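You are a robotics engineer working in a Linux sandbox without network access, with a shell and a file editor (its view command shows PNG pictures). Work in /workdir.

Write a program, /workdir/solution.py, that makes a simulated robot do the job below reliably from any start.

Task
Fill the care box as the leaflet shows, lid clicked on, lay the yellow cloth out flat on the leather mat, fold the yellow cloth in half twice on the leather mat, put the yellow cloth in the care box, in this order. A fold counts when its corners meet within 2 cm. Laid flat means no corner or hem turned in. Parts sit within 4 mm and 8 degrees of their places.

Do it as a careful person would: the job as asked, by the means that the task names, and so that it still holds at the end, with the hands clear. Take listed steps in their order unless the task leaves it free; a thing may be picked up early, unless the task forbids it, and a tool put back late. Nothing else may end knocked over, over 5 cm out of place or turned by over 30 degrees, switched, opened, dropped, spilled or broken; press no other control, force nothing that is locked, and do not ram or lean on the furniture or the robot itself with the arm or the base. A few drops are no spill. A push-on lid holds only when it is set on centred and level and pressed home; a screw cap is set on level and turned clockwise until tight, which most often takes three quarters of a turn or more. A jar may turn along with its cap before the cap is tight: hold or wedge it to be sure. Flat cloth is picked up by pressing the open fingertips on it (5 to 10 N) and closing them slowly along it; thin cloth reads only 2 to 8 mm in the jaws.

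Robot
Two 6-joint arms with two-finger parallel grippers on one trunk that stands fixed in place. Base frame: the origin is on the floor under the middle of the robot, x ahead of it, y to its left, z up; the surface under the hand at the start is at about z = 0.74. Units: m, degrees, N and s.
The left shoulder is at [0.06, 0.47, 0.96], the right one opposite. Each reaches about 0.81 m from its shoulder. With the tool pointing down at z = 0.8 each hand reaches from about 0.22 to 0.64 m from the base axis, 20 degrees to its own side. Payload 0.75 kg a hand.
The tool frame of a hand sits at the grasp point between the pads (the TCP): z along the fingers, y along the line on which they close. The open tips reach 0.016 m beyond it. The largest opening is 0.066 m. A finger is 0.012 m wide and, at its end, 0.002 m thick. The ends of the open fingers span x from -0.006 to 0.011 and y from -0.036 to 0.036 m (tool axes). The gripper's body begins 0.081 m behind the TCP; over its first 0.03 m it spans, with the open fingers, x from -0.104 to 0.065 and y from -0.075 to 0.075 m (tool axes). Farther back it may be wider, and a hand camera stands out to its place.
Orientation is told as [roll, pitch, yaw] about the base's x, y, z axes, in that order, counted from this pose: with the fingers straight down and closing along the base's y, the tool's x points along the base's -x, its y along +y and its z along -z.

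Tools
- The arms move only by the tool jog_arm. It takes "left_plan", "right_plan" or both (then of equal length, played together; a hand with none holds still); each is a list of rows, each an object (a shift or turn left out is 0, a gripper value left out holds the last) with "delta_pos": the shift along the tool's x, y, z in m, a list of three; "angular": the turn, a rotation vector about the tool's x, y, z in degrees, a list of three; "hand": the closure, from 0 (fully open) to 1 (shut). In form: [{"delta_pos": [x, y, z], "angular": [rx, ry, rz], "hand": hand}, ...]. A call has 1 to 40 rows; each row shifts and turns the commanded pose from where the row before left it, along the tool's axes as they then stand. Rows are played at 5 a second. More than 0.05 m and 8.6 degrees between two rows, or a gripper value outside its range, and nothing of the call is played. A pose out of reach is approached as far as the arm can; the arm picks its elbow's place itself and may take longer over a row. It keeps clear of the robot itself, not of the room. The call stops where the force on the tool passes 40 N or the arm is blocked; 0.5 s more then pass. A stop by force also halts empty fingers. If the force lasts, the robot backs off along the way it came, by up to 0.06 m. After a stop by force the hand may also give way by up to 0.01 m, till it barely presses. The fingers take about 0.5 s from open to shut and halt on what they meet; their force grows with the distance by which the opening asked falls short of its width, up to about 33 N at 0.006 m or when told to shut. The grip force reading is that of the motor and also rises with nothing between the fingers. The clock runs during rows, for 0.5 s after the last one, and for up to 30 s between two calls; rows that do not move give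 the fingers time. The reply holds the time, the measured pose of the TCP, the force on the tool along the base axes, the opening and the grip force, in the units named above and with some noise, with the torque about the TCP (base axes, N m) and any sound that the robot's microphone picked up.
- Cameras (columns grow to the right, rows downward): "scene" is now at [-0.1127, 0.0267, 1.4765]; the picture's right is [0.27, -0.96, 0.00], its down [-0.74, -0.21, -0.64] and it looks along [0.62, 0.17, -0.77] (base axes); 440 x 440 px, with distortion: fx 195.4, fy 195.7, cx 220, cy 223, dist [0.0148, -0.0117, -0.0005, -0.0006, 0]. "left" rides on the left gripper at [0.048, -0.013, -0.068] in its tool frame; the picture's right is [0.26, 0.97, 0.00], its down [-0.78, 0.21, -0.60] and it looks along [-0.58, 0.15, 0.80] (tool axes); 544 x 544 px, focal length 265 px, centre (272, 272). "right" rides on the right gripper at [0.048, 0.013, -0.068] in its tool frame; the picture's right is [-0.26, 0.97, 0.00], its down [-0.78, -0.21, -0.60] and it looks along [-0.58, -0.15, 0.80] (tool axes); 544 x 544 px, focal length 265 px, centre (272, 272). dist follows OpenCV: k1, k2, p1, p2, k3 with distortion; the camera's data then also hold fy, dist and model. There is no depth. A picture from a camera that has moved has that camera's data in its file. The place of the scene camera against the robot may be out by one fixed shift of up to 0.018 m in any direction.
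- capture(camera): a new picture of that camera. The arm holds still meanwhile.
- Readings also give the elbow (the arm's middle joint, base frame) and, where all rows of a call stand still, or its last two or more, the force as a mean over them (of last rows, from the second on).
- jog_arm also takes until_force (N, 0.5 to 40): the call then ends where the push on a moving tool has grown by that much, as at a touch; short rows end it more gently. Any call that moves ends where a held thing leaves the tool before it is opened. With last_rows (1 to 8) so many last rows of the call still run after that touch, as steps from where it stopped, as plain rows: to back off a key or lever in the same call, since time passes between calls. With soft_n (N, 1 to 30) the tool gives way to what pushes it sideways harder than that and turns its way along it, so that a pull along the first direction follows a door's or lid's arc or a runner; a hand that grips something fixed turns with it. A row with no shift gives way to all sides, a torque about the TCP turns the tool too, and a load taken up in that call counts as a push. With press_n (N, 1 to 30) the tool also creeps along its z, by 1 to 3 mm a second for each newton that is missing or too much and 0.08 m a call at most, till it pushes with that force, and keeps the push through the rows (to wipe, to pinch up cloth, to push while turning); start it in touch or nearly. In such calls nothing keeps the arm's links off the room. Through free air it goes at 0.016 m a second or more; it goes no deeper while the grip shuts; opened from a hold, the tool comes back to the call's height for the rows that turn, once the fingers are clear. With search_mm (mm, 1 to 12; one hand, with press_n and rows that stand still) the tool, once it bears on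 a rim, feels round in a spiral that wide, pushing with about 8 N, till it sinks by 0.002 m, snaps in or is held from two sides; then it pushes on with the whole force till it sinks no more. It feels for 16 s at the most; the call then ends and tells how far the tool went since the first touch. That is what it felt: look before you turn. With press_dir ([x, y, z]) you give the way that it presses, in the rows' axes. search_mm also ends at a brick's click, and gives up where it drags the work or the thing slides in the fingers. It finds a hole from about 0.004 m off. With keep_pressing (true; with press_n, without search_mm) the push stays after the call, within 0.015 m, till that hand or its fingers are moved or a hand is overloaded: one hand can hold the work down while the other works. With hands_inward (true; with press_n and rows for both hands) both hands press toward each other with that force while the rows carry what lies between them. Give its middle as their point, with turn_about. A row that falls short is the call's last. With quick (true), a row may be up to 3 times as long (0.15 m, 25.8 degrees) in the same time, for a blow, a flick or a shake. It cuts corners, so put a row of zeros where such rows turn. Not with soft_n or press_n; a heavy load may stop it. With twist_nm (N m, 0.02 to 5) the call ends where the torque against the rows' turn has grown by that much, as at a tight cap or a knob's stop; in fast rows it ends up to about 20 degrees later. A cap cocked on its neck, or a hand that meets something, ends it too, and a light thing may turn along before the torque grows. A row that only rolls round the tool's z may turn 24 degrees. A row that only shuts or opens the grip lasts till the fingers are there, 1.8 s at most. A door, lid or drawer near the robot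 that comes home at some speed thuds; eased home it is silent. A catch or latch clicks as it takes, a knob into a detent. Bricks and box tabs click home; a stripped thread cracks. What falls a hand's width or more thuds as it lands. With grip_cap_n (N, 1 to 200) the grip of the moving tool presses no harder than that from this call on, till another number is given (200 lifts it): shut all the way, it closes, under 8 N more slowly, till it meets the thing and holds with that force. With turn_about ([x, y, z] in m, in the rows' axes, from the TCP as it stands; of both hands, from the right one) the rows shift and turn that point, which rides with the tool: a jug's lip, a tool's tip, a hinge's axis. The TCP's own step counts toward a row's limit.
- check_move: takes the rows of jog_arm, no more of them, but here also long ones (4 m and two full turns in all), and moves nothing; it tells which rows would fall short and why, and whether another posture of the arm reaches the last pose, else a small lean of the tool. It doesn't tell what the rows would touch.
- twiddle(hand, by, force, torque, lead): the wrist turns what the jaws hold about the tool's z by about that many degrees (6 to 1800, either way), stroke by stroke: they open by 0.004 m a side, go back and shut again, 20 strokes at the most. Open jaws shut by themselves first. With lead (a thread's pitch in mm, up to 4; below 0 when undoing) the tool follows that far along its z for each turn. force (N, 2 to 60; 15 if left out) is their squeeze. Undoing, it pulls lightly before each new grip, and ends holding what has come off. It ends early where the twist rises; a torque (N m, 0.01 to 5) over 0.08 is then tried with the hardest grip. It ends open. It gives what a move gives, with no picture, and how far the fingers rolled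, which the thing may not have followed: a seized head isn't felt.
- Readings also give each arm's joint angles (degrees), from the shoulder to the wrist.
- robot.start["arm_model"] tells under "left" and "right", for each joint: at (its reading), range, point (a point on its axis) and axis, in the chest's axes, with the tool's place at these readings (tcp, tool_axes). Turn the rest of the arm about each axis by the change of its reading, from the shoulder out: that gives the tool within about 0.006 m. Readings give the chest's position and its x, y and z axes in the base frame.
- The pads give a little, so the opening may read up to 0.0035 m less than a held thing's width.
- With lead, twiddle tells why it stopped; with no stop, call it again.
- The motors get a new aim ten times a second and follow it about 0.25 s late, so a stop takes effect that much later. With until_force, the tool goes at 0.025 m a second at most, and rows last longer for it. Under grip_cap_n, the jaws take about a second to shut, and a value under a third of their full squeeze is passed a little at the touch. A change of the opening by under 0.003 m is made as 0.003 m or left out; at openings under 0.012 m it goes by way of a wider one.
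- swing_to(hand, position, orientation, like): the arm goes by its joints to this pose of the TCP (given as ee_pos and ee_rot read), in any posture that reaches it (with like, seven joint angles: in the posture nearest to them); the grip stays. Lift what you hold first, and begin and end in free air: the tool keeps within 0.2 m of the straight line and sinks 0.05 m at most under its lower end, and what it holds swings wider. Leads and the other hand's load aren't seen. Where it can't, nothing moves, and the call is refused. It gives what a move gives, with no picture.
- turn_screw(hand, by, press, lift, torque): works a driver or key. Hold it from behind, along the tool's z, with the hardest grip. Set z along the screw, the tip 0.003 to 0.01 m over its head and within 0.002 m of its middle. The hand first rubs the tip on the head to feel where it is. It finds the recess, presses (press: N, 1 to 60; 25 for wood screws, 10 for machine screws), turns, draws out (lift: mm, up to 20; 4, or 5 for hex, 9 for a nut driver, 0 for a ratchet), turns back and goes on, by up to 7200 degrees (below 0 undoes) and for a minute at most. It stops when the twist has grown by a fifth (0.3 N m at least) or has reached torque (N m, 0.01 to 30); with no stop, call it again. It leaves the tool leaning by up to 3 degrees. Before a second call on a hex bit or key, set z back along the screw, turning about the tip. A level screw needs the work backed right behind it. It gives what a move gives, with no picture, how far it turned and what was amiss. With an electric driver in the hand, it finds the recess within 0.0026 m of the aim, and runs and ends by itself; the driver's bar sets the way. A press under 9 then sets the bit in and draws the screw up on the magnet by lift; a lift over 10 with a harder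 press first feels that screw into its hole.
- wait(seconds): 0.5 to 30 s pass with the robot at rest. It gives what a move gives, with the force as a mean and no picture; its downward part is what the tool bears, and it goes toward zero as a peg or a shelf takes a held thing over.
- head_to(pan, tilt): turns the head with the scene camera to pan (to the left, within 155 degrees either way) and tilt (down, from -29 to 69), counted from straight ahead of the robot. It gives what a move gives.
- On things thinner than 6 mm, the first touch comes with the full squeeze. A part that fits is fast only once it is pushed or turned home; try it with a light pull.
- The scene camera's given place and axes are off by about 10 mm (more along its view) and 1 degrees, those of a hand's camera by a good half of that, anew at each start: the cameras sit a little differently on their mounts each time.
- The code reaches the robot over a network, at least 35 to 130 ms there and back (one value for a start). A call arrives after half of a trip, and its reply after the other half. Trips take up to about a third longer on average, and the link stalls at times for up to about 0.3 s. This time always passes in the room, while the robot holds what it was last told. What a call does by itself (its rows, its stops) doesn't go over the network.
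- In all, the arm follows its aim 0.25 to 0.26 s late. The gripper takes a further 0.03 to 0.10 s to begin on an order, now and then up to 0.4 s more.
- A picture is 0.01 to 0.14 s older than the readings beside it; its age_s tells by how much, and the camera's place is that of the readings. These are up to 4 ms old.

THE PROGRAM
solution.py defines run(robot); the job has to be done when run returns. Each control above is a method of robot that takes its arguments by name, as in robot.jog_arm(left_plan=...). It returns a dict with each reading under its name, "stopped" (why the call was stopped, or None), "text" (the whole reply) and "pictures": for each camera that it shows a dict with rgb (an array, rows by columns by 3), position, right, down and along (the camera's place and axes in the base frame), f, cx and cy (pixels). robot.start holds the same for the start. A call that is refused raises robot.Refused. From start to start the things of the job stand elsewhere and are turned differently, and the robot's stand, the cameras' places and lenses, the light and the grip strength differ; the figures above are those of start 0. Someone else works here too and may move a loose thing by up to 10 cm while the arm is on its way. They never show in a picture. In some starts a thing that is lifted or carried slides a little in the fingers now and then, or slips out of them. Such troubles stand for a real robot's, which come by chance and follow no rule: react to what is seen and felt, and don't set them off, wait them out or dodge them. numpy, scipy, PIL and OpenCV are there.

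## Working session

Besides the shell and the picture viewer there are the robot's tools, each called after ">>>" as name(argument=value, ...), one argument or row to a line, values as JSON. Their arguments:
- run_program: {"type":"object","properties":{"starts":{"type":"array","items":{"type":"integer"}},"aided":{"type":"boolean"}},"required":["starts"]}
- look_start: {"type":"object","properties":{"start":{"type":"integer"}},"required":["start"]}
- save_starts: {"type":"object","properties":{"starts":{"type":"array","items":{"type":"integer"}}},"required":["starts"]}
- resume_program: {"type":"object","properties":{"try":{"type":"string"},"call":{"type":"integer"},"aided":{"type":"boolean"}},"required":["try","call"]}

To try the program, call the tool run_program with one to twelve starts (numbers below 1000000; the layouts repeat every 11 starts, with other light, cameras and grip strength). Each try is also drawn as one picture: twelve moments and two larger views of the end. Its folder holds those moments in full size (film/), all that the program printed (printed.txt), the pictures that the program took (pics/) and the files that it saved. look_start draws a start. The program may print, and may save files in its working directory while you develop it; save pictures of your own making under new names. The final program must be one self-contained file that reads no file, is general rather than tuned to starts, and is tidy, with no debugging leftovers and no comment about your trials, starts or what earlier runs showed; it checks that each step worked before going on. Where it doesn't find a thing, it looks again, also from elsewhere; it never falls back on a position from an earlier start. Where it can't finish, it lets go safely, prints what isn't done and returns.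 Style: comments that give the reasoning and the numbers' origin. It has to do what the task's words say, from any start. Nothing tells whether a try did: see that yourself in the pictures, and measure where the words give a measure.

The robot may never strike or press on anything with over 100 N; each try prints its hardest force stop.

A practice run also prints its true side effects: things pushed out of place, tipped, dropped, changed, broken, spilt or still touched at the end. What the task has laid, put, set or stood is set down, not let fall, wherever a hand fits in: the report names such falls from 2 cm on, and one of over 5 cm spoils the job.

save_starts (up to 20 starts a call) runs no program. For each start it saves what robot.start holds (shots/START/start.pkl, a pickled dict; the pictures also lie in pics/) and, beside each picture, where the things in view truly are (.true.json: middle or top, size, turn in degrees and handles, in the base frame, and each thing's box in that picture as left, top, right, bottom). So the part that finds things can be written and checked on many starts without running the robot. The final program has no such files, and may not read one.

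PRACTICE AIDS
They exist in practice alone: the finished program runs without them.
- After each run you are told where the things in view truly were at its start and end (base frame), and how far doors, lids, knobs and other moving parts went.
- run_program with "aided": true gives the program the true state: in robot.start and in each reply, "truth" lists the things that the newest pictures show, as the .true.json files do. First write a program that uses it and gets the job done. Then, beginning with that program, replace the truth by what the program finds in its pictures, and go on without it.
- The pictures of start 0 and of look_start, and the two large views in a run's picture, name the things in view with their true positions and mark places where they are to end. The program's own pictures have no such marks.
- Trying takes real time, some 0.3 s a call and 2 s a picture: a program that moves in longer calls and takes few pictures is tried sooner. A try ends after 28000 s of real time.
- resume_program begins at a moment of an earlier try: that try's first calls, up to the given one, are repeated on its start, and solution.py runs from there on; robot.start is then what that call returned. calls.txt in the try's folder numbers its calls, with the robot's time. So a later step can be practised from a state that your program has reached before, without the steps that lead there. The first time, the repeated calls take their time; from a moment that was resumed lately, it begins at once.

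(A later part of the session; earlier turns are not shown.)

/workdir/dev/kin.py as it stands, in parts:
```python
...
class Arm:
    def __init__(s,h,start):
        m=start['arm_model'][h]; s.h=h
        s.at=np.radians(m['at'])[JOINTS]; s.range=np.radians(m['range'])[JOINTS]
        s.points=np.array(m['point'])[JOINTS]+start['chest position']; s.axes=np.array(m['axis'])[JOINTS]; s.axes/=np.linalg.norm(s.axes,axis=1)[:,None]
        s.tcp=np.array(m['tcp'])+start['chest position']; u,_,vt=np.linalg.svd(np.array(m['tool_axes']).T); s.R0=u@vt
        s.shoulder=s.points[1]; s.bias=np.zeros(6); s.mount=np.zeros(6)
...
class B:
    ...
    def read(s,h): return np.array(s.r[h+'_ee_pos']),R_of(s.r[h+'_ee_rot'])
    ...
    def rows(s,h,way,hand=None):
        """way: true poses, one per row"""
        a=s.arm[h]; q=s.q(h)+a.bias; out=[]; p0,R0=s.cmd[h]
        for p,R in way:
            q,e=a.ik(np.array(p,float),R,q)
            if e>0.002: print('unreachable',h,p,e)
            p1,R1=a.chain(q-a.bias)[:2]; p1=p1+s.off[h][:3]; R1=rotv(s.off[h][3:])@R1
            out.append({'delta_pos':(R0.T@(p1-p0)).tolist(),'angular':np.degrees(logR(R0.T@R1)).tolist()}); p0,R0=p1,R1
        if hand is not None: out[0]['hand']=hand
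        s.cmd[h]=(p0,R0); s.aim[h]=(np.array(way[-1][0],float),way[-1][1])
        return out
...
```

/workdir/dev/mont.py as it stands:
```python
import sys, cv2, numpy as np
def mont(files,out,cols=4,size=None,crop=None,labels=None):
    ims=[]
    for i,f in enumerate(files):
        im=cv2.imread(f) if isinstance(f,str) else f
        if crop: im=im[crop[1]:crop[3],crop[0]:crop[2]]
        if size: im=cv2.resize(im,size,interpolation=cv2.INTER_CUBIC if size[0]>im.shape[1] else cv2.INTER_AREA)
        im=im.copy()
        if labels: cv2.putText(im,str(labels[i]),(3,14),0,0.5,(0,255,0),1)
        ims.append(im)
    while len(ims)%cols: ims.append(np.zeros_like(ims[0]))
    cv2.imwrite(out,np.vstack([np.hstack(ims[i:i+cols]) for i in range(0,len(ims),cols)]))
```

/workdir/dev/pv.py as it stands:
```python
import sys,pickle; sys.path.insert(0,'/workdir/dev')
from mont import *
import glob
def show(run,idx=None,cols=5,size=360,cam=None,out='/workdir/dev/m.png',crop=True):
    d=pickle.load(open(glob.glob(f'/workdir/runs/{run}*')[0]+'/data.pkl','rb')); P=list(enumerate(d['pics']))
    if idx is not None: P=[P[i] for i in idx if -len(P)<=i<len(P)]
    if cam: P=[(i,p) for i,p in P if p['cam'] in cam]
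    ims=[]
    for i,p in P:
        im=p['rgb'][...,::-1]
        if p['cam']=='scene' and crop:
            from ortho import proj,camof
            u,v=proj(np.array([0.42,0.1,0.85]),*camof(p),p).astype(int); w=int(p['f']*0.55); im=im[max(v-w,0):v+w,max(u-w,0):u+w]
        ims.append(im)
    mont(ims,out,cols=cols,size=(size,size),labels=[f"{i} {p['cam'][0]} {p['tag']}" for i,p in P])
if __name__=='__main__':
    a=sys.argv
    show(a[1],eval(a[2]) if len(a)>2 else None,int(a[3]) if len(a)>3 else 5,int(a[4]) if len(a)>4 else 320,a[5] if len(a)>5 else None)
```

```bash
cd /workdir; mkdir -p src; cat > src/a_geometry.py <<'E'
import cv2
import numpy as np
from scipy import ndimage
from scipy.optimize import least_squares
from scipy.spatial.transform import Rotation

# ----------------------------------------------------------------------------
# Geometry helpers.  Lengths are metres, angles degrees unless a name says rad.
# ----------------------------------------------------------------------------
UP = np.array([0.0, 0.0, 1.0])
FINGERS_DOWN = np.diag([-1.0, 1.0, -1.0])      # tool axes at roll, pitch, yaw = 0
HANDS = ("left", "right")
TIP = 0.016                                    # fingertips beyond the TCP
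MAX_OPEN = 0.066


class Trouble(Exception):
    """A step cannot be finished."""


def rot(vec_rad):
    """Rotation matrix of a rotation vector."""
    x, y, z = vec_rad
    angle = np.sqrt(x * x + y * y + z * z)
    if angle < 1e-12:
        return np.eye(3)
    k = np.array([[0, -z, y], [z, 0, -x], [-y, x, 0]]) / angle
    return np.eye(3) + np.sin(angle) * k + (1 - np.cos(angle)) * k @ k


def rot_vec(matrix):
    return Rotation.from_matrix(matrix).as_rotvec()


def about_z(deg):
    c, s = np.cos(np.radians(deg)), np.sin(np.radians(deg))
    return np.array([[c, -s, 0], [s, c, 0], [0, 0, 1.0]])


def about_y(deg):
    c, s = np.cos(np.radians(deg)), np.sin(np.radians(deg))
    return np.array([[c, 0, s], [0, 1.0, 0], [-s, 0, c]])


def heading(deg):
    """Level unit vector."""
    return about_z(deg)[:, 0]


def bearing(vec):
    return np.degrees(np.arctan2(vec[1], vec[0]))


def wrap(deg, period=360.0):
    return (deg + period / 2) % period - period / 2


def norm(vec):
    return float(np.linalg.norm(vec))


def unit(vec):
    return np.asarray(vec, float) / max(norm(vec), 1e-12)


def at_height(point, z):
    return np.array([point[0], point[1], z])


def attitude(yaw, tilt=0.0, toward=0.0):
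    """Tool axes: turned by yaw, then leant so that the fingers point `toward`."""
    return about_z(toward) @ about_y(-tilt) @ about_z(yaw - toward) @ FINGERS_DOWN


def attitude_parts(axes):
    """The inverse of attitude()."""
    tilt = np.degrees(np.arccos(np.clip(-axes[2, 2], -1, 1)))
    toward = bearing(axes[:, 2])
    upright = about_z(toward) @ about_y(tilt) @ about_z(-toward) @ axes
    return bearing(-upright[:, 0]), tilt, toward


E
cat > src/b_motion.py <<'E'
# ----------------------------------------------------------------------------
# Arms
# ----------------------------------------------------------------------------
class Arm:
    """Closed-form model of one arm, and its true pose against the read one.

    The link sizes are those of robot.start["arm_model"].  The true joint angles
    differ from the read ones by an offset each; `offsets` is fitted to pictures.
    """

    UPPER, UPPER_SKEW = np.hypot(0.06, 0.3), np.degrees(np.arctan2(0.06, 0.3))
    FORE, HAND = 0.3, 0.2
    REACH = 0.588        # shoulder to wrist; straight is 0.606, where the arm is limp

    def __init__(self, side, start):
        self.side = side
        self.sign = -1.0 if side == "left" else 1.0      # the arms mirror each other
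        self.shoulder = np.add(start["arm_model"][side]["point"][1], start["chest position"]).round(3)
        self.offsets = np.zeros(6)

    def forward(self, q):
        base = about_z(self.sign * q[0])
        fore = base @ about_y(q[1] + q[2])
        axes = fore @ about_z(self.sign * q[3]) @ about_y(q[4]) @ about_z(self.sign * q[5])
        elbow = self.shoulder + self.UPPER * (base @ about_y(q[1] + self.UPPER_SKEW))[:, 2]
        return elbow + self.FORE * fore[:, 2] + self.HAND * axes[:, 2], axes

    def stretch(self, pos, axes):
        """Distance from the shoulder to the wrist."""
        return norm(pos - self.HAND * axes[:, 2] - self.shoulder)

    def inverse(self, pos, axes):
        """Joint angles with the elbow up and the wrist bent down."""
        wrist = pos - self.HAND * axes[:, 2] - self.shoulder
        a, b = self.UPPER, self.FORE
        bend = np.arccos(np.clip((wrist @ wrist - a * a - b * b) / (2 * a * b), -1, 1))
        upper = np.degrees(np.arctan2(np.hypot(wrist[0], wrist[1]), wrist[2])
                           - np.arctan2(b * np.sin(bend), a + b * np.cos(bend)))
        bend = np.degrees(bend)
        m = (about_z(bearing(wrist)) @ about_y(upper + bend)).T @ axes
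        return np.array([self.sign * bearing(wrist), upper - self.UPPER_SKEW, bend + self.UPPER_SKEW,
                         self.sign * bearing(m[:, 2]), np.degrees(np.arccos(np.clip(m[2, 2], -1, 1))),
                         self.sign * bearing([-m[2, 0], m[2, 1]])])

    def shifted(self, pos, axes, by):
        """The pose after each joint has turned `by` further."""
        q = self.inverse(pos, axes)
        (p0, a0), (p1, a1) = self.forward(q), self.forward(q + by)
        return pos + p1 - p0, a1 @ a0.T @ axes

    def true_pose(self, pos, axes):
        return self.shifted(pos, axes, self.offsets)

    def read_pose(self, pos, axes):
        return self.shifted(pos, axes, -self.offsets)

    def outward(self, pos):
        """Bearing of a place from the shoulder."""
        return bearing(np.asarray(pos)[:2] - self.shoulder[:2])

    def reaches(self, pos, axes):
        """Within reach, with some degrees to spare at each wrist joint."""
        q = self.inverse(pos, axes)
        return (0.2 < self.stretch(pos, axes) <= self.REACH and 15 < q[4] < 120
                and abs(q[3]) < 70 and abs(q[5]) < 168)

    def leaning(self, tip, yaw, least=0.0, most=70.0):
        """The most upright tool axes that bring the fingertips to `tip`."""
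        for tilt in np.arange(least, most + 0.1, 1.0):
            axes = attitude(yaw, tilt, self.outward(tip))
            if self.stretch(tip - TIP * axes[:, 2], axes) <= self.REACH:
                break
        return axes


class Body:
    """Moves the hands between true poses.

    jog_arm takes steps from the commanded pose, so that pose is tracked here.
    `trim` is what has been added to the command to beat sag and friction.
    """

    def __init__(self, robot):
        self.robot = robot
        self.state = robot.start
        self.arms = {h: Arm(h, robot.start) for h in HANDS}
        self.command, self.aim, self.trim = {}, {}, {}
        for hand in HANDS:
            self.resync(hand)

    def reading(self, hand):
        turn = Rotation.from_euler("xyz", self.state[hand + "_ee_rot"], degrees=True)
        return np.array(self.state[hand + "_ee_pos"]), turn.as_matrix() @ FINGERS_DOWN

    def pose(self, hand):
        return self.arms[hand].true_pose(*self.reading(hand))

    def fingertips(self, hand):
        pos, axes = self.pose(hand)
        return pos + TIP * axes[:, 2]

    def width(self, hand):
        return self.state[hand + "_width"]

    def resync(self, hand):
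        """After a stop or a press the command stands about where the tool does."""
        self.command[hand] = self.reading(hand)
        self.aim[hand] = self.pose(hand)
        self.trim[hand] = np.zeros(6)

    def line(self, hand, start, goal, step, turn=7.0, count=None):
        """Poses along a straight line; the roll goes the way the wrist can turn."""
        arm, ends = self.arms[hand], []
        for pos, axes in (start, goal):
            yaw, tilt, toward = attitude_parts(axes)
            out = arm.outward(pos - arm.HAND * axes[:, 2])
            ends.append(np.r_[pos, out + wrap(yaw - out), tilt * heading(toward)[:2]])
        gap = ends[1] - ends[0]
        count = count or int(np.ceil(max(norm(gap[:3]) / step, norm(gap[3:]) / turn, 1)))
        points = [ends[0] + gap * k / count for k in range(1, count + 1)]
        return [(v[:3], attitude(v[3], norm(v[4:]), bearing(v[4:]))) for v in points]

    def rows(self, hand, poses):
        """jog_arm rows for true poses; advances the tracked command."""
        arm, trim, rows = self.arms[hand], self.trim[hand], []
        for pos, axes in poses:
            self.aim[hand] = (pos, axes)
            pos, axes = arm.read_pose(pos, axes)
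            pos, axes = pos + trim[:3], rot(trim[3:]) @ axes
            beyond = arm.stretch(pos, axes) - 0.600      # a command out of reach would be lost
            if beyond > 0:
                pos = pos - beyond * unit(pos - arm.HAND * axes[:, 2] - arm.shoulder)
            last_pos, last_axes = self.command[hand]
            shift, turn = last_axes.T @ (pos - last_pos), rot_vec(last_axes.T @ axes)
            shift *= min(1.0, 0.049 / max(norm(shift), 1e-9))         # a row's limits
            turn *= min(1.0, np.radians(8.4) / max(norm(turn), 1e-9))
            self.command[hand] = (last_pos + last_axes @ shift, last_axes @ rot(turn))
            rows.append({"delta_pos": shift.tolist(), "angular": np.degrees(turn).tolist()})
        return rows

    def play(self, plans, **options):
        """Plays rows for one or both hands.  Returns why it was stopped, if it was."""
        count = max(len(rows) for rows in plans.values())
        for first in range(0, count, 40):
            size = min(40, count - first)
            call = {h + "_plan": (rows[first:first + size] + [{}] * size)[:size] for h, rows in plans.items()}
            self.state = self.robot.jog_arm(**call, **options)
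            if self.state["stopped"]:
                break
        for hand in plans:
            lost = norm(self.command[hand][0] - self.reading(hand)[0]) > 0.04
            if self.state["stopped"] or "press_n" in options or lost:
                self.resync(hand)
        return self.state["stopped"]

    def move(self, hand, *way, step=0.04, opening=None, **options):
        """Moves one hand through (position, axes) way points."""
        poses = []
        for pos, axes in way:
            start = poses[-1] if poses else self.aim[hand]
            poses += self.line(hand, start, (np.asarray(pos, float), axes), step)
        rows = self.rows(hand, poses)
        if opening is not None:
            rows[0]["hand"] = 1 - opening / MAX_OPEN
        return self.play({hand: rows}, **options)

    def shift(self, hand, by, **options):
        pos, axes = self.aim[hand]
        return self.move(hand, (pos + by, axes), **options)

    def move_both(self, *way, step=0.03, **options):
        """Moves both hands in step through {hand: (position, axes)} way points."""
        poses, last = {h: [] for h in HANDS}, dict(self.aim)
        for goal in way:
            goal = {h: (np.asarray(goal[h][0], float), goal[h][1]) for h in HANDS}
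            count = max(len(self.line(h, last[h], goal[h], step)) for h in HANDS)
            for hand in HANDS:
                poses[hand] += self.line(hand, last[hand], goal[hand], step, count=count)
            last = goal
        return self.play({h: self.rows(h, poses[h]) for h in HANDS}, **options)

    def settle(self, *hands, within=0.0015, tries=4):
        """Trims the command until the hands are read at their aims."""
        for _ in range(tries):
            plans = {}
            for hand in hands:
                (pos, axes), (now, now_axes) = self.aim[hand], self.pose(hand)
                miss = np.r_[pos - now, rot_vec(axes @ now_axes.T)]
                if norm(miss[:3]) > within or norm(miss[3:]) > 7 * within:
                    self.trim[hand] = np.clip(self.trim[hand] + 0.9 * miss, -np.repeat([0.02, 0.06], 3),
                                              np.repeat([0.02, 0.06], 3))
                    plans[hand] = self.rows(hand, [self.aim[hand]])
            if not plans:
                return
            self.play(plans)

    def set_opening(self, hands, opening, rows=1, **options):
        plans = {}
        for hand in hands:
            widths = np.linspace(self.width(hand), opening, rows + 1)[1:]
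            plans[hand] = [{"hand": float(np.clip(1 - w / MAX_OPEN, 0, 1))} for w in widths]
        return self.play(plans, **options)


E
cat > dev/ex.py <<'E'
import sys,pickle,time
for f in('a_geometry','b_motion'): exec(open(f'/workdir/src/{f}.py').read())
np.set_printoptions(precision=3,suppress=True,linewidth=200)
CAL={12:{'left':[-1.49,0.87,-0.92,2.48,2.37,-1.54],'right':[1.31,0.51,0.28,-2.04,-3.27,1.93]}}
class X(Body):
    def __init__(s,robot,cal=12):
        if 'arm_model' not in robot.start:
            st=dict(robot.start)
            if 'left_ee_pos' not in st: st=dict(robot.wait(seconds=0.5))
            st['arm_model']=pickle.load(open('/workdir/shots/0/start.pkl','rb'))['arm_model']; robot.start=st
        Body.__init__(s,robot); s.pics=[]; s.log=[]
        for h in HANDS: s.arms[h].offsets=np.array(CAL[cal][h]); s.resync(h)
    def play(s,plans,**o):
        r=Body.play(s,plans,**o)
        if r: print('STOP',r)
        return r
    def cap(s,cam,tag=''):
        r=s.robot.capture(camera=cam); pic=dict(r['pictures'][cam]); pic['cam']=cam; pic['tag']=tag
        pic['state']={k:v for k,v in s.state.items() if k not in('pictures','truth','text')}
        pic['truth']=r.get('truth'); s.truth=r.get('truth'); s.pics.append(pic); return pic
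    def T(s,name): return [o for o in s.truth if o['name']==name][0]
    def cloth(s,tag=''):
        s.cap('scene',tag); c=s.T('yellow cloth'); print(tag,'cloth',c.get('own_corners'),c.get('lies_open'),c.get('top_z'),{k:v for k,v in c.items() if k not in('own_corners','lies_open','top_z','name','corners','box','centre')} or '')
        return np.array(c['own_corners'])
    def st(s,h,tag=''):
        print(tag,h,'t',s.state['time'],'tip',s.fingertips(h),'F',s.state[h+'_wrist_force'],'w',s.state[h+'_width'],s.state[h+'_finger_force'],{k:v for k,v in s.state.items() if not k.startswith(('left','right','chest','head','t','pic','stopped'))} or '')
    def save(s): pickle.dump({'pics':s.pics,'start':s.robot.start},open('data.pkl','wb'))
    def P(s,h,tip,yaw,least=0,R=None):
        tip=np.array(tip,float); R=s.arms[h].leaning(tip,yaw,least) if R is None else R; return tip-TIP*R[:,2],R
    def pinch(s,h,p,yaw,w=0.036,zt=0.74,press=6,n=5,cap=False,R=None):
        pos,R=s.P(h,at_height(p,zt),yaw,R=R)
        s.move(h,(pos+0.06*UP-0.02*R[:,2],R),(pos+0.012*UP,R),opening=w,step=0.03); s.settle(h,within=0.002,tries=2)
        s.move(h,(pos+0.002*UP,R),step=0.01)
        d=(R.T@-UP).tolist()
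        s.play({h:[{}]*4},press_n=press,press_dir=d)
        if cap: s.cap(h,'pressed')
        s.set_opening([h],0,n,press_n=press,press_dir=d); s.st(h,'closed')
        if cap: s.cap(h,'closed')
def main(go,cal=12):
    def run(robot):
        b=X(robot,cal)
        try: go(b)
        finally: b.save()
    return run
E
cat > solution.py <<'E'
import sys; sys.path.insert(0,'/workdir/dev')
from ex import *
def go(b):
    P=b.P
    C=np.array([0.49,-0.228,0.74]); D=np.array([0.319,-0.151,0.74])
    h='left'; b.move(h,P(h,[0.32,-0.1,0.9],-35))
    b.pinch(h,D+0.022*heading(-35),-35,cap=True)
    b.move(h,P(h,[0.30,-0.12,0.77],-35),step=0.015); C=b.cloth('D')[2]
    h='right'; b.move(h,P(h,[0.5,-0.25,0.92],175))
    b.pinch(h,C-0.022*heading(-5),175,cap=True)
    b.shift(h,0.04*UP,step=0.015); b.cloth('C')
    def both(l,r,yl=-45,yr=45): return {'left':P('left',l,yl),'right':P('right',r,yr)}
    b.move_both(both([0.32,-0.02,1.0],[0.44,-0.22,1.0],-45,110),step=0.025); b.cloth('up')
    b.move_both(both([0.38,0.14,1.09],[0.38,-0.12,1.09]),step=0.025); b.cloth('up')
    b.move_both(both([0.56,0.30,1.06],[0.56,0.04,1.06]),step=0.025); b.cloth('over'); b.st('right'); b.st('left'); b.cap('left'); b.cap('right')
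    b.move_both(both([0.56,0.30,1.01],[0.56,0.04,1.01]),step=0.02); b.cloth('touch')
    b.move_both(both([0.43,0.30,0.88],[0.43,0.04,0.88]),step=0.02); b.cloth('half')
    b.move_both(both([0.29,0.30,0.75],[0.29,0.04,0.75]),step=0.02); b.cloth('down'); b.cap('left'); b.cap('right')
    b.set_opening(HANDS,0.035,3); b.cap('left'); b.cap('right')
    b.move_both(both([0.27,0.32,0.85],[0.27,0.02,0.85]),step=0.02); b.cloth('released'); b.cap('left'); b.cap('right')
run=main(go)
E
```

```text
(no output)
```

>>> run_program(
  starts=[12],
  aided=true,
)

```text
start 12: the program ran to its end; ended at 49 s after 44 calls; force stops 0; side effects: none; picture: runs/007_start12/film.png
truly, at the start (base frame, m): care box middle [0.425, 0.459, 0.752], turned 81.0 degrees; polish tin middle [0.517, -0.023, 0.759], turned -69.0 degrees; polish brush middle [0.651, -0.134, 0.757], turned 77.0 degrees; polish tin lid middle [0.557, -0.11, 0.745], turned 173.0 degrees; yellow cloth middle [0.389, -0.132, 0.758], its own corners [[0.358, -0.022, 0.741], [0.364, -0.124, 0.741], [0.49, -0.229, 0.741], [0.319, -0.151, 0.741]], 24% lying open; leather mat top [0.455, 0.195, 0.742], turned -90.0 degrees; care box top [0.461, 0.453, 0.746], turned 81.0 degrees; long candle arm middle [0.31, -0.595, 0.769], turned -90.0 degrees; candlestick foot middle [0.49, -0.595, 0.819], turned -90.0 degrees; drip pan middle [0.41, -0.355, 0.745], turned -90.0 degrees; drip pan middle [0.315, -0.355, 0.745], turned -90.0 degrees
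truly, at the end (base frame, m): care box middle [0.425, 0.459, 0.752], turned 81.0 degrees; polish tin middle [0.517, -0.023, 0.759], turned -69.0 degrees; polish brush middle [0.651, -0.134, 0.757], turned 77.0 degrees; polish tin lid middle [0.557, -0.11, 0.745], turned 173.0 degrees; yellow cloth middle [0.451, 0.061, 0.753], its own corners [[0.508, 0.092, 0.743], [0.497, -0.006, 0.762], [0.269, 0.014, 0.752], [0.463, 0.043, 0.742]], 32% lying open; leather mat top [0.455, 0.195, 0.742], turned -90.0 degrees; care box top [0.461, 0.453, 0.746], turned 81.0 degrees; drip pan middle [0.315, -0.26, 0.745], turned -90.0 degrees; drip pan middle [0.41, -0.26, 0.745], turned -90.0 degrees; drip pan middle [0.315, -0.355, 0.745], turned -90.0 degrees; drip pan middle [0.41, -0.355, 0.745], turned -90.0 degrees; flat offcut middle [0.265, 0.752, 0.888], turned -173.0 degrees
closed left t 11.1 tip [ 0.34  -0.165  0.738] F [-3.8, 12.9, 5.7] w 0.0 22.6 
D cloth [[0.358, -0.022, 0.741], [0.365, -0.123, 0.741], [0.484, -0.232, 0.741], [0.281, -0.135, 0.741]] 0.29 0.792 
closed right t 26.6 tip [ 0.464 -0.228  0.736] F [-2.7, -0.2, 9.6] w 0.002 24.3 
C cloth [[0.359, -0.022, 0.741], [0.365, -0.123, 0.741], [0.477, -0.239, 0.772], [0.283, -0.141, 0.741]] 0.27 0.792 
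up cloth [[0.363, -0.044, 0.741], [0.424, -0.213, 0.742], [0.441, -0.25, 0.993], [0.39, -0.308, 0.764]] 0.16 0.994 
up cloth [[0.382, -0.041, 0.751], [0.355, -0.158, 0.853], [0.357, -0.14, 1.095], [0.317, -0.131, 0.855]] 0.13 1.098 
over cloth [[0.556, 0.066, 0.743], [0.536, -0.005, 0.828], [0.537, 0.021, 1.034], [0.509, 0.036, 0.825]] 0.12 1.068 
 right t 36.6 tip [0.558 0.039 1.043] F [-8.7, -8.1, -3.3] w 0.002 24.1 
 left t 36.6 tip [0.559 0.301 1.052] F [-10.7, 3.2, -5.9] w 0.0 22.3 
touch cloth [[0.56, 0.067, 0.743], [0.515, 0.003, 0.786], [0.538, 0.019, 0.99], [0.501, 0.048, 0.78]] 0.15 1.022 
half cloth [[0.563, 0.065, 0.743], [0.541, 0.0, 0.756], [0.408, 0.016, 0.874], [0.494, 0.05, 0.742]] 0.22 0.887 
down cloth [[0.509, 0.091, 0.743], [0.497, -0.006, 0.761], [0.272, 0.018, 0.756], [0.463, 0.043, 0.742]] 0.31 0.778 
released cloth [[0.508, 0.092, 0.743], [0.497, -0.006, 0.762], [0.269, 0.014, 0.752], [0.463, 0.043, 0.742]] 0.32 0.778
```

```bash
cd /workdir; python3 dev/pv.py 007 'range(24)' 6 300
```

```text
(no output)
```

View /workdir/dev/m.png

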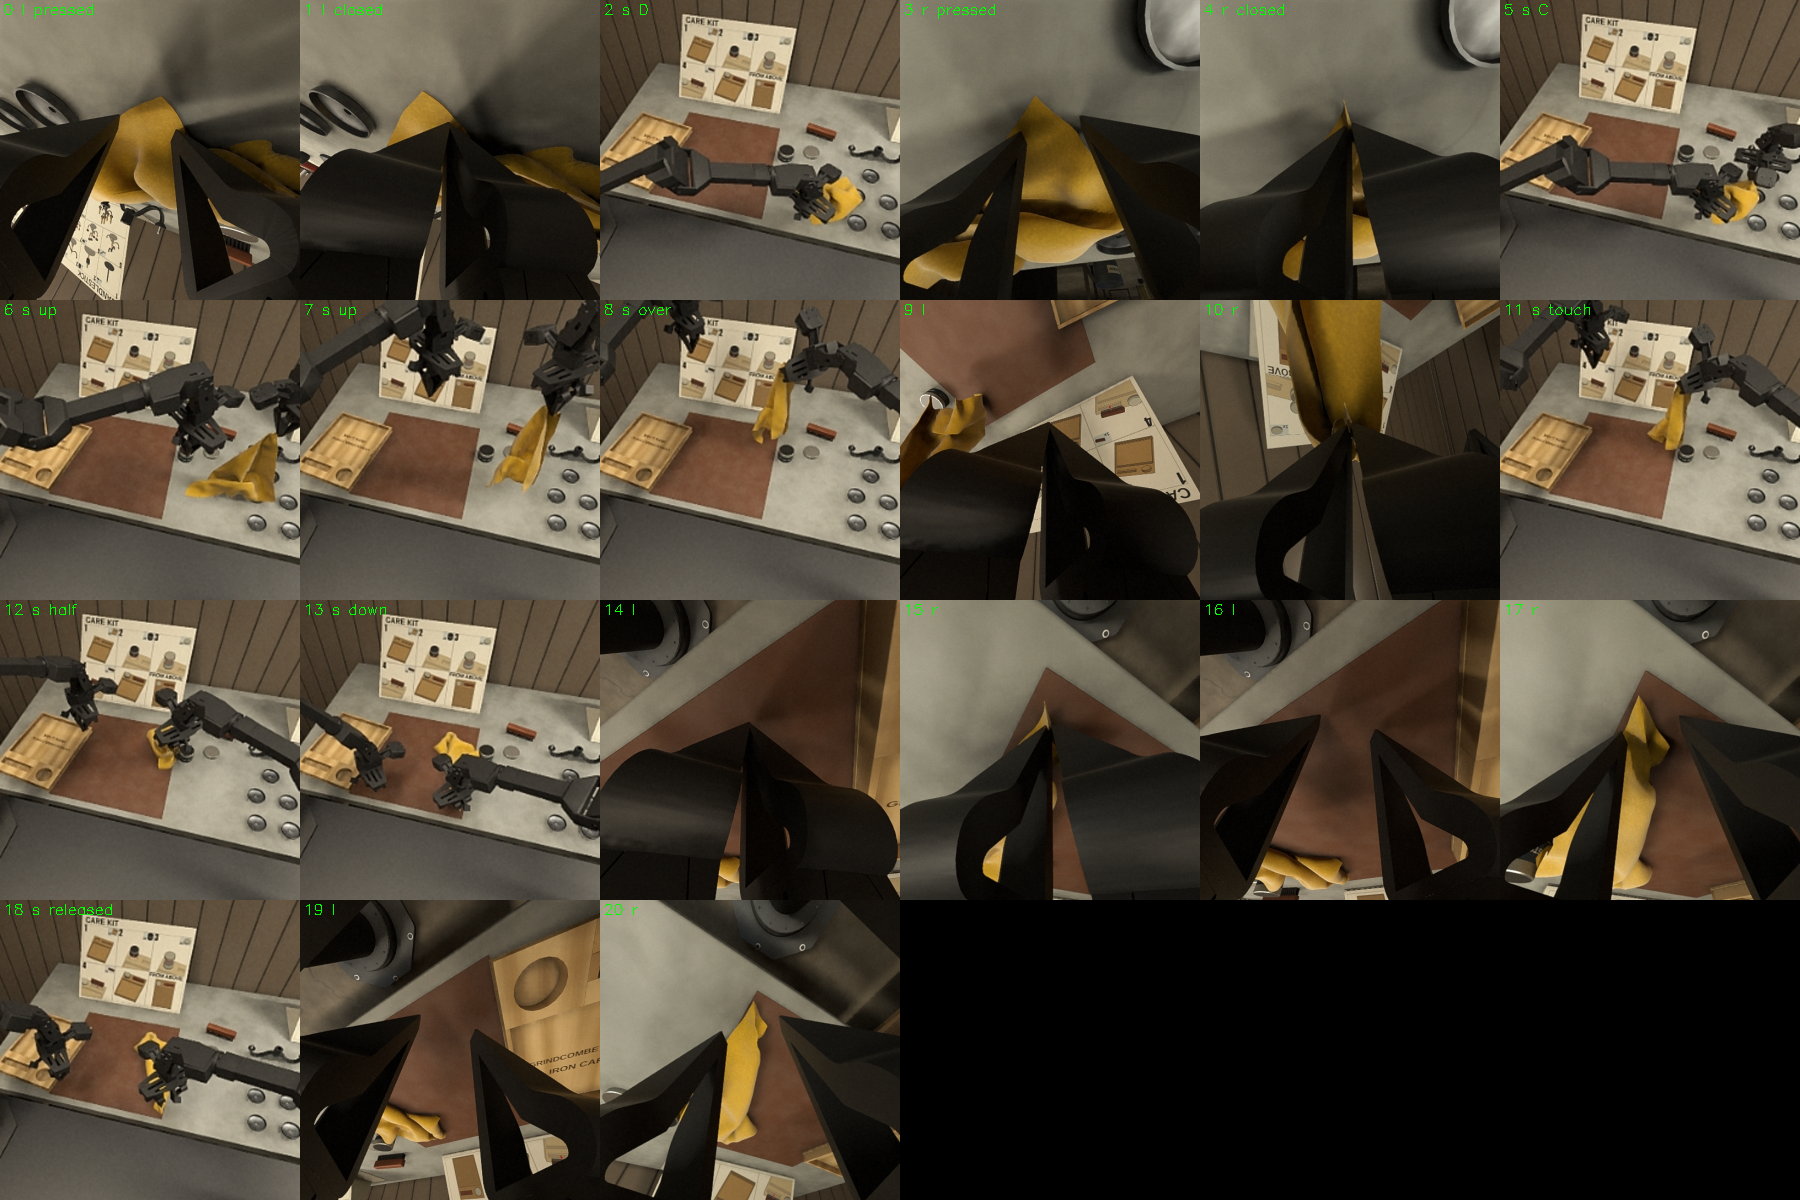

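```bash
cd /workdir; python3 - <<'E'
s=open('src/b_motion.py').read()
a=s.index('    def leaning(self'); b=s.index('class Body')
s=s[:a]+'''    def leaning(self, tip, yaw, level=False, least=0.0, most=70.0):
        """The most upright tool axes that bring the fingertips to `tip`.

        With `level` the hand leans about its closing line only, so that both
        fingertips are equally high.
        """
        toward = self.outward(tip)
        if level:
            toward = yaw if abs(wrap(yaw - toward)) <= 90 else yaw + 180
        for tilt in np.arange(least, most + 0.1, 1.0):
            axes = attitude(yaw, tilt, toward)
            if self.stretch(tip - TIP * axes[:, 2], axes) <= self.REACH:
                break
        return axes


'''+s[b:]
open('src/b_motion.py','w').write(s)
s=open('dev/ex.py').read()
s=s.replace("def P(s,h,tip,yaw,least=0,R=None):","def P(s,h,tip,yaw,least=0,R=None,level=False):").replace("leaning(tip,yaw,least)","leaning(tip,yaw,level,least)").replace("yaw,R=R)","yaw,R=R,level=True); print('tilt',attitude_parts(R)[1])")
open('dev/ex.py','w').write(s)
s=open('solution.py').read()
s=s.replace("D+0.022*heading(-35),-35","D+0.024*heading(-35),-45")
open('solution.py','w').write(s)
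E
```

```text
(no output)
```

>>> run_program(
  starts=[12],
  aided=true,
)

```text
start 12: the program ran to its end; ended at 54 s after 44 calls; force stops 0; side effects: none; picture: runs/008_start12/film.png
truly, at the start (base frame, m): care box middle [0.425, 0.459, 0.752], turned 81.0 degrees; polish tin middle [0.517, -0.023, 0.759], turned -69.0 degrees; polish brush middle [0.651, -0.134, 0.757], turned 77.0 degrees; polish tin lid middle [0.557, -0.11, 0.745], turned 173.0 degrees; yellow cloth middle [0.389, -0.132, 0.758], its own corners [[0.358, -0.022, 0.741], [0.364, -0.124, 0.741], [0.49, -0.229, 0.741], [0.319, -0.151, 0.741]], 24% lying open; leather mat top [0.455, 0.195, 0.742], turned -90.0 degrees; care box top [0.461, 0.453, 0.746], turned 81.0 degrees; long candle arm middle [0.31, -0.595, 0.769], turned -90.0 degrees; candlestick foot middle [0.49, -0.595, 0.819], turned -90.0 degrees; drip pan middle [0.41, -0.355, 0.745], turned -90.0 degrees; drip pan middle [0.315, -0.355, 0.745], turned -90.0 degrees
truly, at the end (base frame, m): care box middle [0.425, 0.459, 0.752], turned 81.0 degrees; polish tin middle [0.517, -0.023, 0.759], turned -69.0 degrees; polish brush middle [0.651, -0.134, 0.757], turned 77.0 degrees; polish tin lid middle [0.557, -0.11, 0.745], turned 173.0 degrees; yellow cloth middle [0.465, 0.045, 0.754], its own corners [[0.537, -0.051, 0.741], [0.473, 0.105, 0.743], [0.271, 0.011, 0.753], [0.445, 0.121, 0.744]], 35% lying open; leather mat top [0.455, 0.195, 0.742], turned -90.0 degrees; care box top [0.461, 0.453, 0.746], turned 81.0 degrees; drip pan middle [0.315, -0.26, 0.745], turned -90.0 degrees; drip pan middle [0.408, -0.262, 0.745], turned -87.0 degrees; drip pan middle [0.315, -0.355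, 0.745], turned -90.0 degrees; drip pan middle [0.41, -0.355, 0.745], turned -90.0 degrees; flat offcut middle [0.265, 0.752, 0.888], turned -173.0 degrees
tilt 32.99999999999999
closed left t 15.9 tip [ 0.345 -0.169  0.739] F [-3.5, 11.4, 9.3] w 0.0 19.6 
D cloth [[0.359, -0.022, 0.741], [0.365, -0.121, 0.74], [0.47, -0.24, 0.741], [0.271, -0.11, 0.742]] 0.3 0.792 
tilt 0.0
closed right t 31.8 tip [ 0.45  -0.237  0.737] F [0.9, 0.8, 9.3] w 0.0018 28.9 
C cloth [[0.359, -0.022, 0.741], [0.366, -0.121, 0.74], [0.463, -0.246, 0.775], [0.271, -0.124, 0.742]] 0.27 0.792 
up cloth [[0.382, -0.075, 0.746], [0.393, -0.22, 0.741], [0.442, -0.248, 0.996], [0.378, -0.24, 0.773]] 0.13 0.997 
up cloth [[0.44, -0.092, 0.741], [0.375, -0.127, 0.825], [0.359, -0.14, 1.098], [0.362, -0.144, 0.868]] 0.1 1.099 
over cloth [[0.527, -0.051, 0.741], [0.534, 0.033, 0.807], [0.537, 0.018, 1.037], [0.515, 0.024, 0.852]] 0.12 1.071 
 right t 42.2 tip [0.559 0.039 1.043] F [-9.2, -8.9, -2.6] w 0.0018 29.2 
 left t 42.2 tip [0.559 0.301 1.049] F [-1.2, 0.7, 0.4] w 0.0 18.6 
touch cloth [[0.533, -0.048, 0.741], [0.539, 0.057, 0.755], [0.537, 0.017, 0.99], [0.532, 0.025, 0.798]] 0.14 1.021 
half cloth [[0.533, -0.048, 0.741], [0.522, 0.099, 0.743], [0.408, 0.015, 0.878], [0.509, 0.102, 0.743]] 0.23 0.89 
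down cloth [[0.537, -0.051, 0.741], [0.474, 0.105, 0.743], [0.273, 0.018, 0.758], [0.447, 0.121, 0.744]] 0.33 0.784 
released cloth [[0.537, -0.051, 0.741], [0.473, 0.105, 0.743], [0.271, 0.011, 0.753], [0.445, 0.121, 0.744]] 0.35 0.784
```

```bash
cd /workdir; python3 dev/pv.py 008 'range(24)' 6 300
```

```text
(no output)
```

View /workdir/dev/m.png

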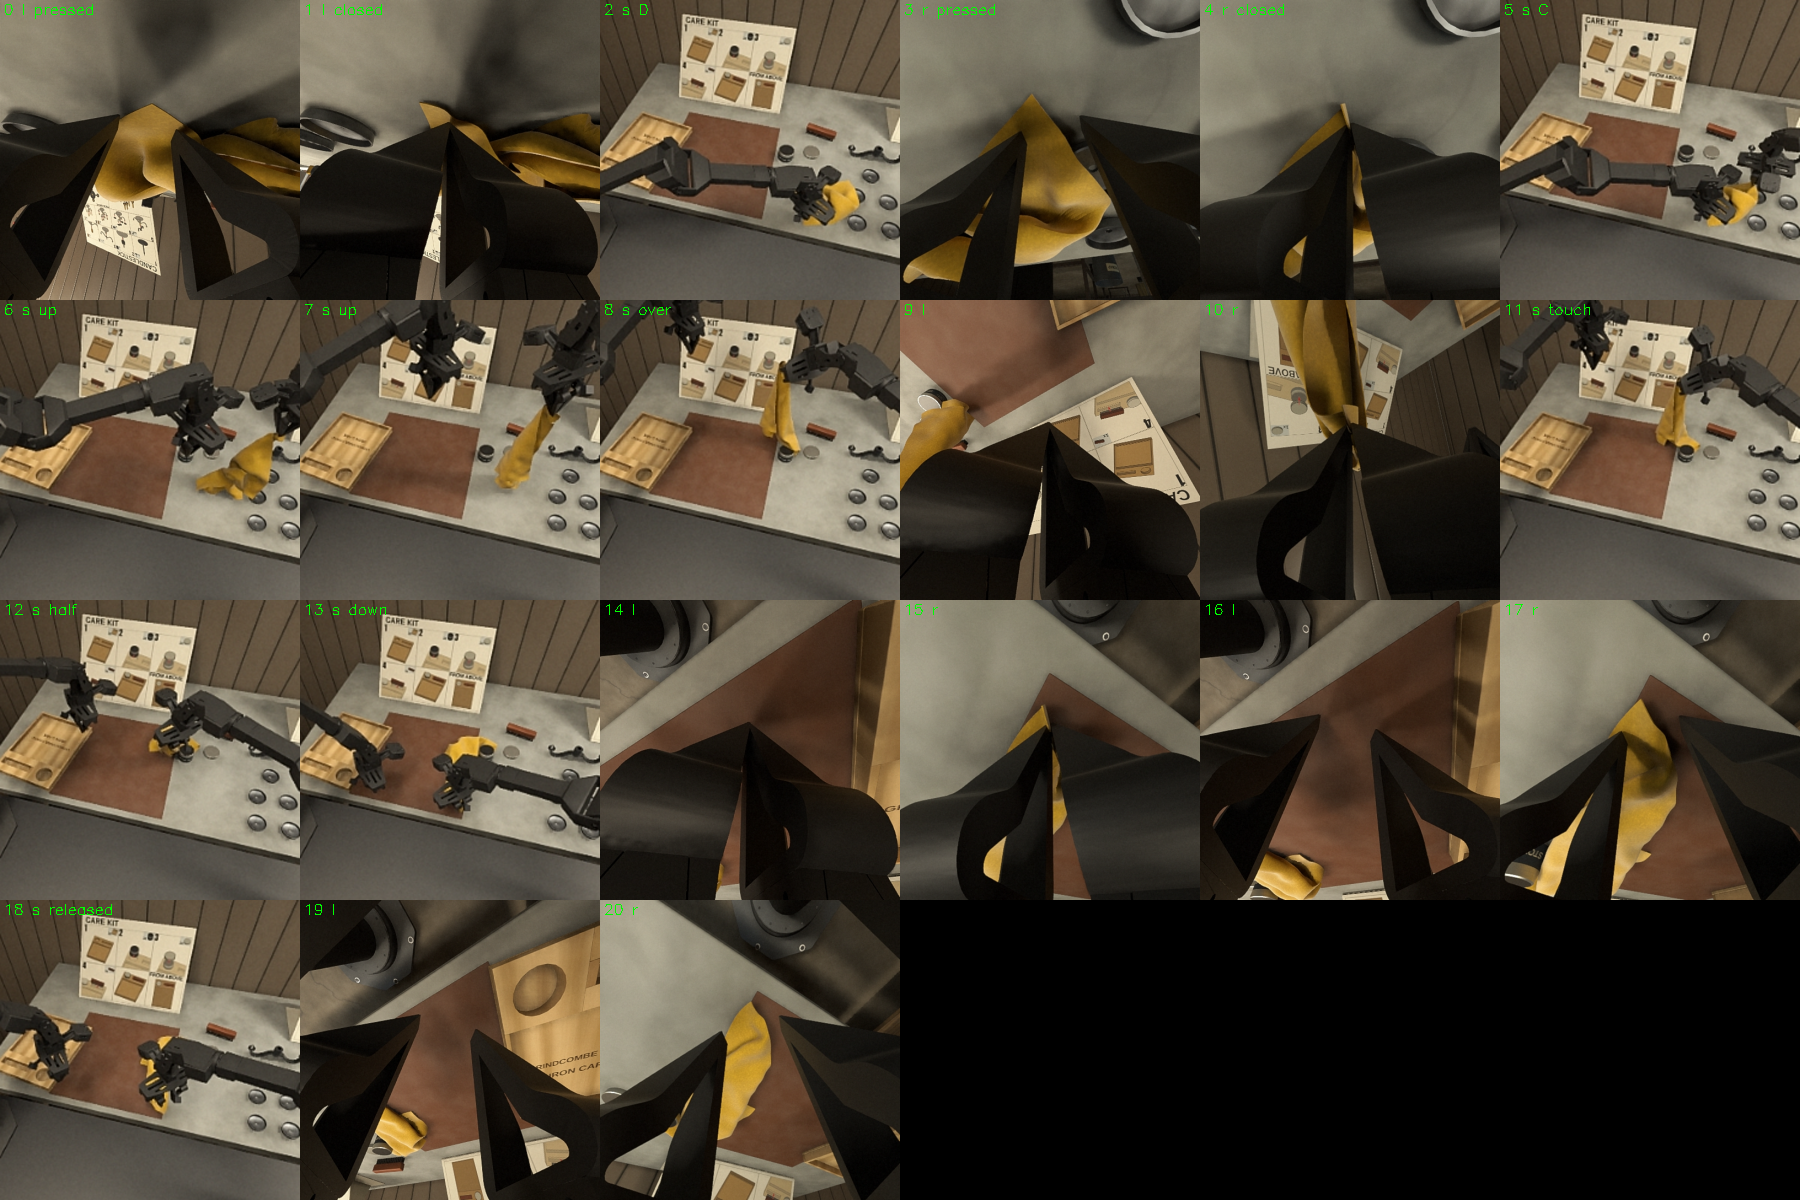

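```bash
cd /workdir; cat > solution.py <<'E'
import sys; sys.path.insert(0,'/workdir/dev')
from ex import *
def go(b):
    P=b.P
    C=np.array([0.49,-0.228,0.74]); D=np.array([0.319,-0.151,0.74])
    h='right'; b.move(h,P(h,[0.32,-0.16,0.9],-35))
    b.pinch(h,D+0.024*heading(-35),-35,cap=True)
    b.move(h,P(h,[0.32,-0.14,0.78],-35),P(h,[0.295,-0.045,0.76],-50),P(h,[0.295,-0.04,0.745],-50),step=0.015); b.set_opening([h],0.035,3); b.shift(h,0.1*UP)
    b.move(h,P(h,[0.5,-0.25,0.92],175)); c=b.cloth('D'); D=c[3]; C=c[2]
    h='left'; b.move(h,P(h,[0.29,-0.03,0.9],-50)); b.cap(h)
    b.pinch(h,D+0.024*heading(-50),-50,cap=True)
    b.shift(h,0.03*UP,step=0.015); C=b.cloth('D')[2]
    h='right'; b.cap(h)
    b.pinch(h,C-0.022*heading(-15),170,cap=True)
    b.shift(h,0.04*UP,step=0.015); b.cloth('C')
    def both(l,r,yl=-45,yr=45): return {'left':P('left',l,yl),'right':P('right',r,yr)}
    b.move_both(both([0.32,0.02,1.0],[0.42,-0.2,1.0],-45,110),step=0.025); b.cloth('up')
    b.move_both(both([0.38,0.14,1.09],[0.38,-0.12,1.09]),step=0.025); b.cloth('up')
    if min(b.width(h) for h in HANDS)<0.0005: return
    b.move_both(both([0.56,0.30,1.06],[0.56,0.04,1.06]),step=0.025); b.cloth('over'); b.st('right'); b.st('left'); b.cap('left'); b.cap('right')
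    b.move_both(both([0.56,0.30,1.01],[0.56,0.04,1.01]),step=0.02); b.cloth('touch')
    b.move_both(both([0.43,0.30,0.88],[0.43,0.04,0.88]),step=0.02); b.cloth('half')
    b.move_both(both([0.29,0.30,0.75],[0.29,0.04,0.75]),step=0.02); b.cloth('down'); b.cap('left'); b.cap('right')
    b.set_opening(HANDS,0.035,3); b.cap('left'); b.cap('right')
    b.move_both(both([0.27,0.32,0.85],[0.27,0.02,0.85]),step=0.02); b.cloth('released'); b.cap('left'); b.cap('right')
run=main(go)
E
```

```text
(no output)
```

>>> run_program(
  starts=[12],
  aided=true,
)

```text
start 12: the program ran to its end; ended at 63 s after 40 calls; force stops 0; side effects: care cloth is still touched; picture: runs/009_start12/film.png
truly, at the start (base frame, m): care box middle [0.425, 0.459, 0.752], turned 81.0 degrees; polish tin middle [0.517, -0.023, 0.759], turned -69.0 degrees; polish brush middle [0.651, -0.134, 0.757], turned 77.0 degrees; polish tin lid middle [0.557, -0.11, 0.745], turned 173.0 degrees; yellow cloth middle [0.389, -0.132, 0.758], its own corners [[0.358, -0.022, 0.741], [0.364, -0.124, 0.741], [0.49, -0.229, 0.741], [0.319, -0.151, 0.741]], 24% lying open; leather mat top [0.455, 0.195, 0.742], turned -90.0 degrees; care box top [0.461, 0.453, 0.746], turned 81.0 degrees; long candle arm middle [0.31, -0.595, 0.769], turned -90.0 degrees; candlestick foot middle [0.49, -0.595, 0.819], turned -90.0 degrees; drip pan middle [0.41, -0.355, 0.745], turned -90.0 degrees; drip pan middle [0.315, -0.355, 0.745], turned -90.0 degrees
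truly, at the end (base frame, m): care box middle [0.425, 0.459, 0.752], turned 81.0 degrees; polish tin middle [0.517, -0.023, 0.759], turned -69.0 degrees; polish brush middle [0.651, -0.134, 0.757], turned 77.0 degrees; polish tin lid middle [0.557, -0.11, 0.745], turned 173.0 degrees; yellow cloth middle [0.399, 0.136, 0.893], its own corners [[0.4, 0.161, 0.835], [0.349, 0.086, 0.743], [0.381, 0.127, 0.81], [0.371, 0.156, 1.085]], 14% lying open; care box top [0.461, 0.453, 0.746], turned 81.0 degrees; drip pan middle [0.41, -0.26, 0.745], turned -90.0 degrees; drip pan middle [0.314, -0.261, 0.745], turned -89.0 degrees; drip pan middle [0.5, -0.307, 0.745], turned -90.0 degrees; drip pan middle [0.41, -0.355, 0.745], turned -90.0 degrees; drip pan middle [0.315, -0.355, 0.745], turned -90.0 degrees; short candle arm middle [0.585, -0.32, 0.767], turned -90.0 degrees
tilt 0.0
closed right t 17.4 tip [ 0.339 -0.163  0.738] F [-0.4, -1.3, 7.0] w 0.0018 21.4 
D cloth [[0.36, -0.016, 0.741], [0.364, -0.1, 0.74], [0.378, -0.26, 0.741], [0.267, -0.028, 0.743]] 0.32 0.792 
tilt 0.0
closed left t 40.6 tip [ 0.28  -0.051  0.735] F [-3.8, 8.4, 7.2] w 0.0015 28.9 
D cloth [[0.36, -0.015, 0.741], [0.364, -0.1, 0.74], [0.374, -0.259, 0.741], [0.268, -0.027, 0.759]] 0.3 0.793 
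tilt 0.0
closed right t 55.9 tip [ 0.355 -0.25   0.738] F [-2.7, -2.0, 9.5] w 0.0 11.7 
C cloth [[0.361, -0.015, 0.741], [0.364, -0.1, 0.74], [0.374, -0.264, 0.741], [0.269, -0.027, 0.764]] 0.3 0.792 
up cloth [[0.374, 0.037, 0.746], [0.338, -0.061, 0.754], [0.264, 0.108, 0.75], [0.31, 0.038, 0.994]] 0.18 0.999 
up cloth [[0.401, 0.167, 0.835], [0.349, 0.086, 0.743], [0.374, 0.129, 0.809], [0.371, 0.156, 1.085]] 0.14 1.09
```

```bash
cd /workdir; python3 dev/pv.py 009 'range(30)' 7 260
```

```text
(no output)
```

View /workdir/dev/m.png

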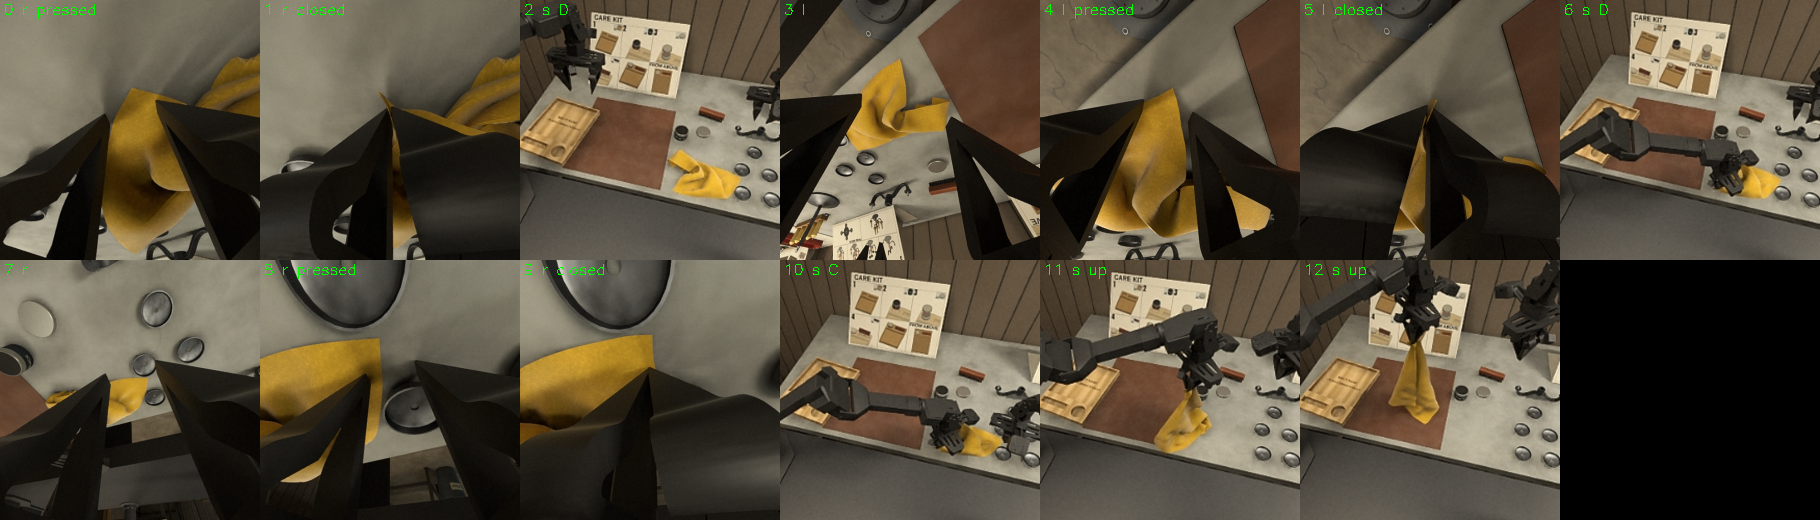

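```bash
cd /workdir; python3 -c "
import sys; sys.path.insert(0,'dev')
from mont import *
def g(f):
    im=cv2.imread(f).astype(np.float32)/255; return (im**0.55*255).astype(np.uint8)
mont([g('shots/12/pics/000_left.png'),g('shots/1/pics/000_left.png'),g('runs/003_start0/pics/031_left.png'),g('shots/12/pics/000_right.png'),g('shots/8/pics/000_right.png'),g('runs/003_start0/pics/029_left.png')],'dev/m.png',cols=3,crop=(100,140,444,400),size=(660,500))
"
```

```text
(no output)
```

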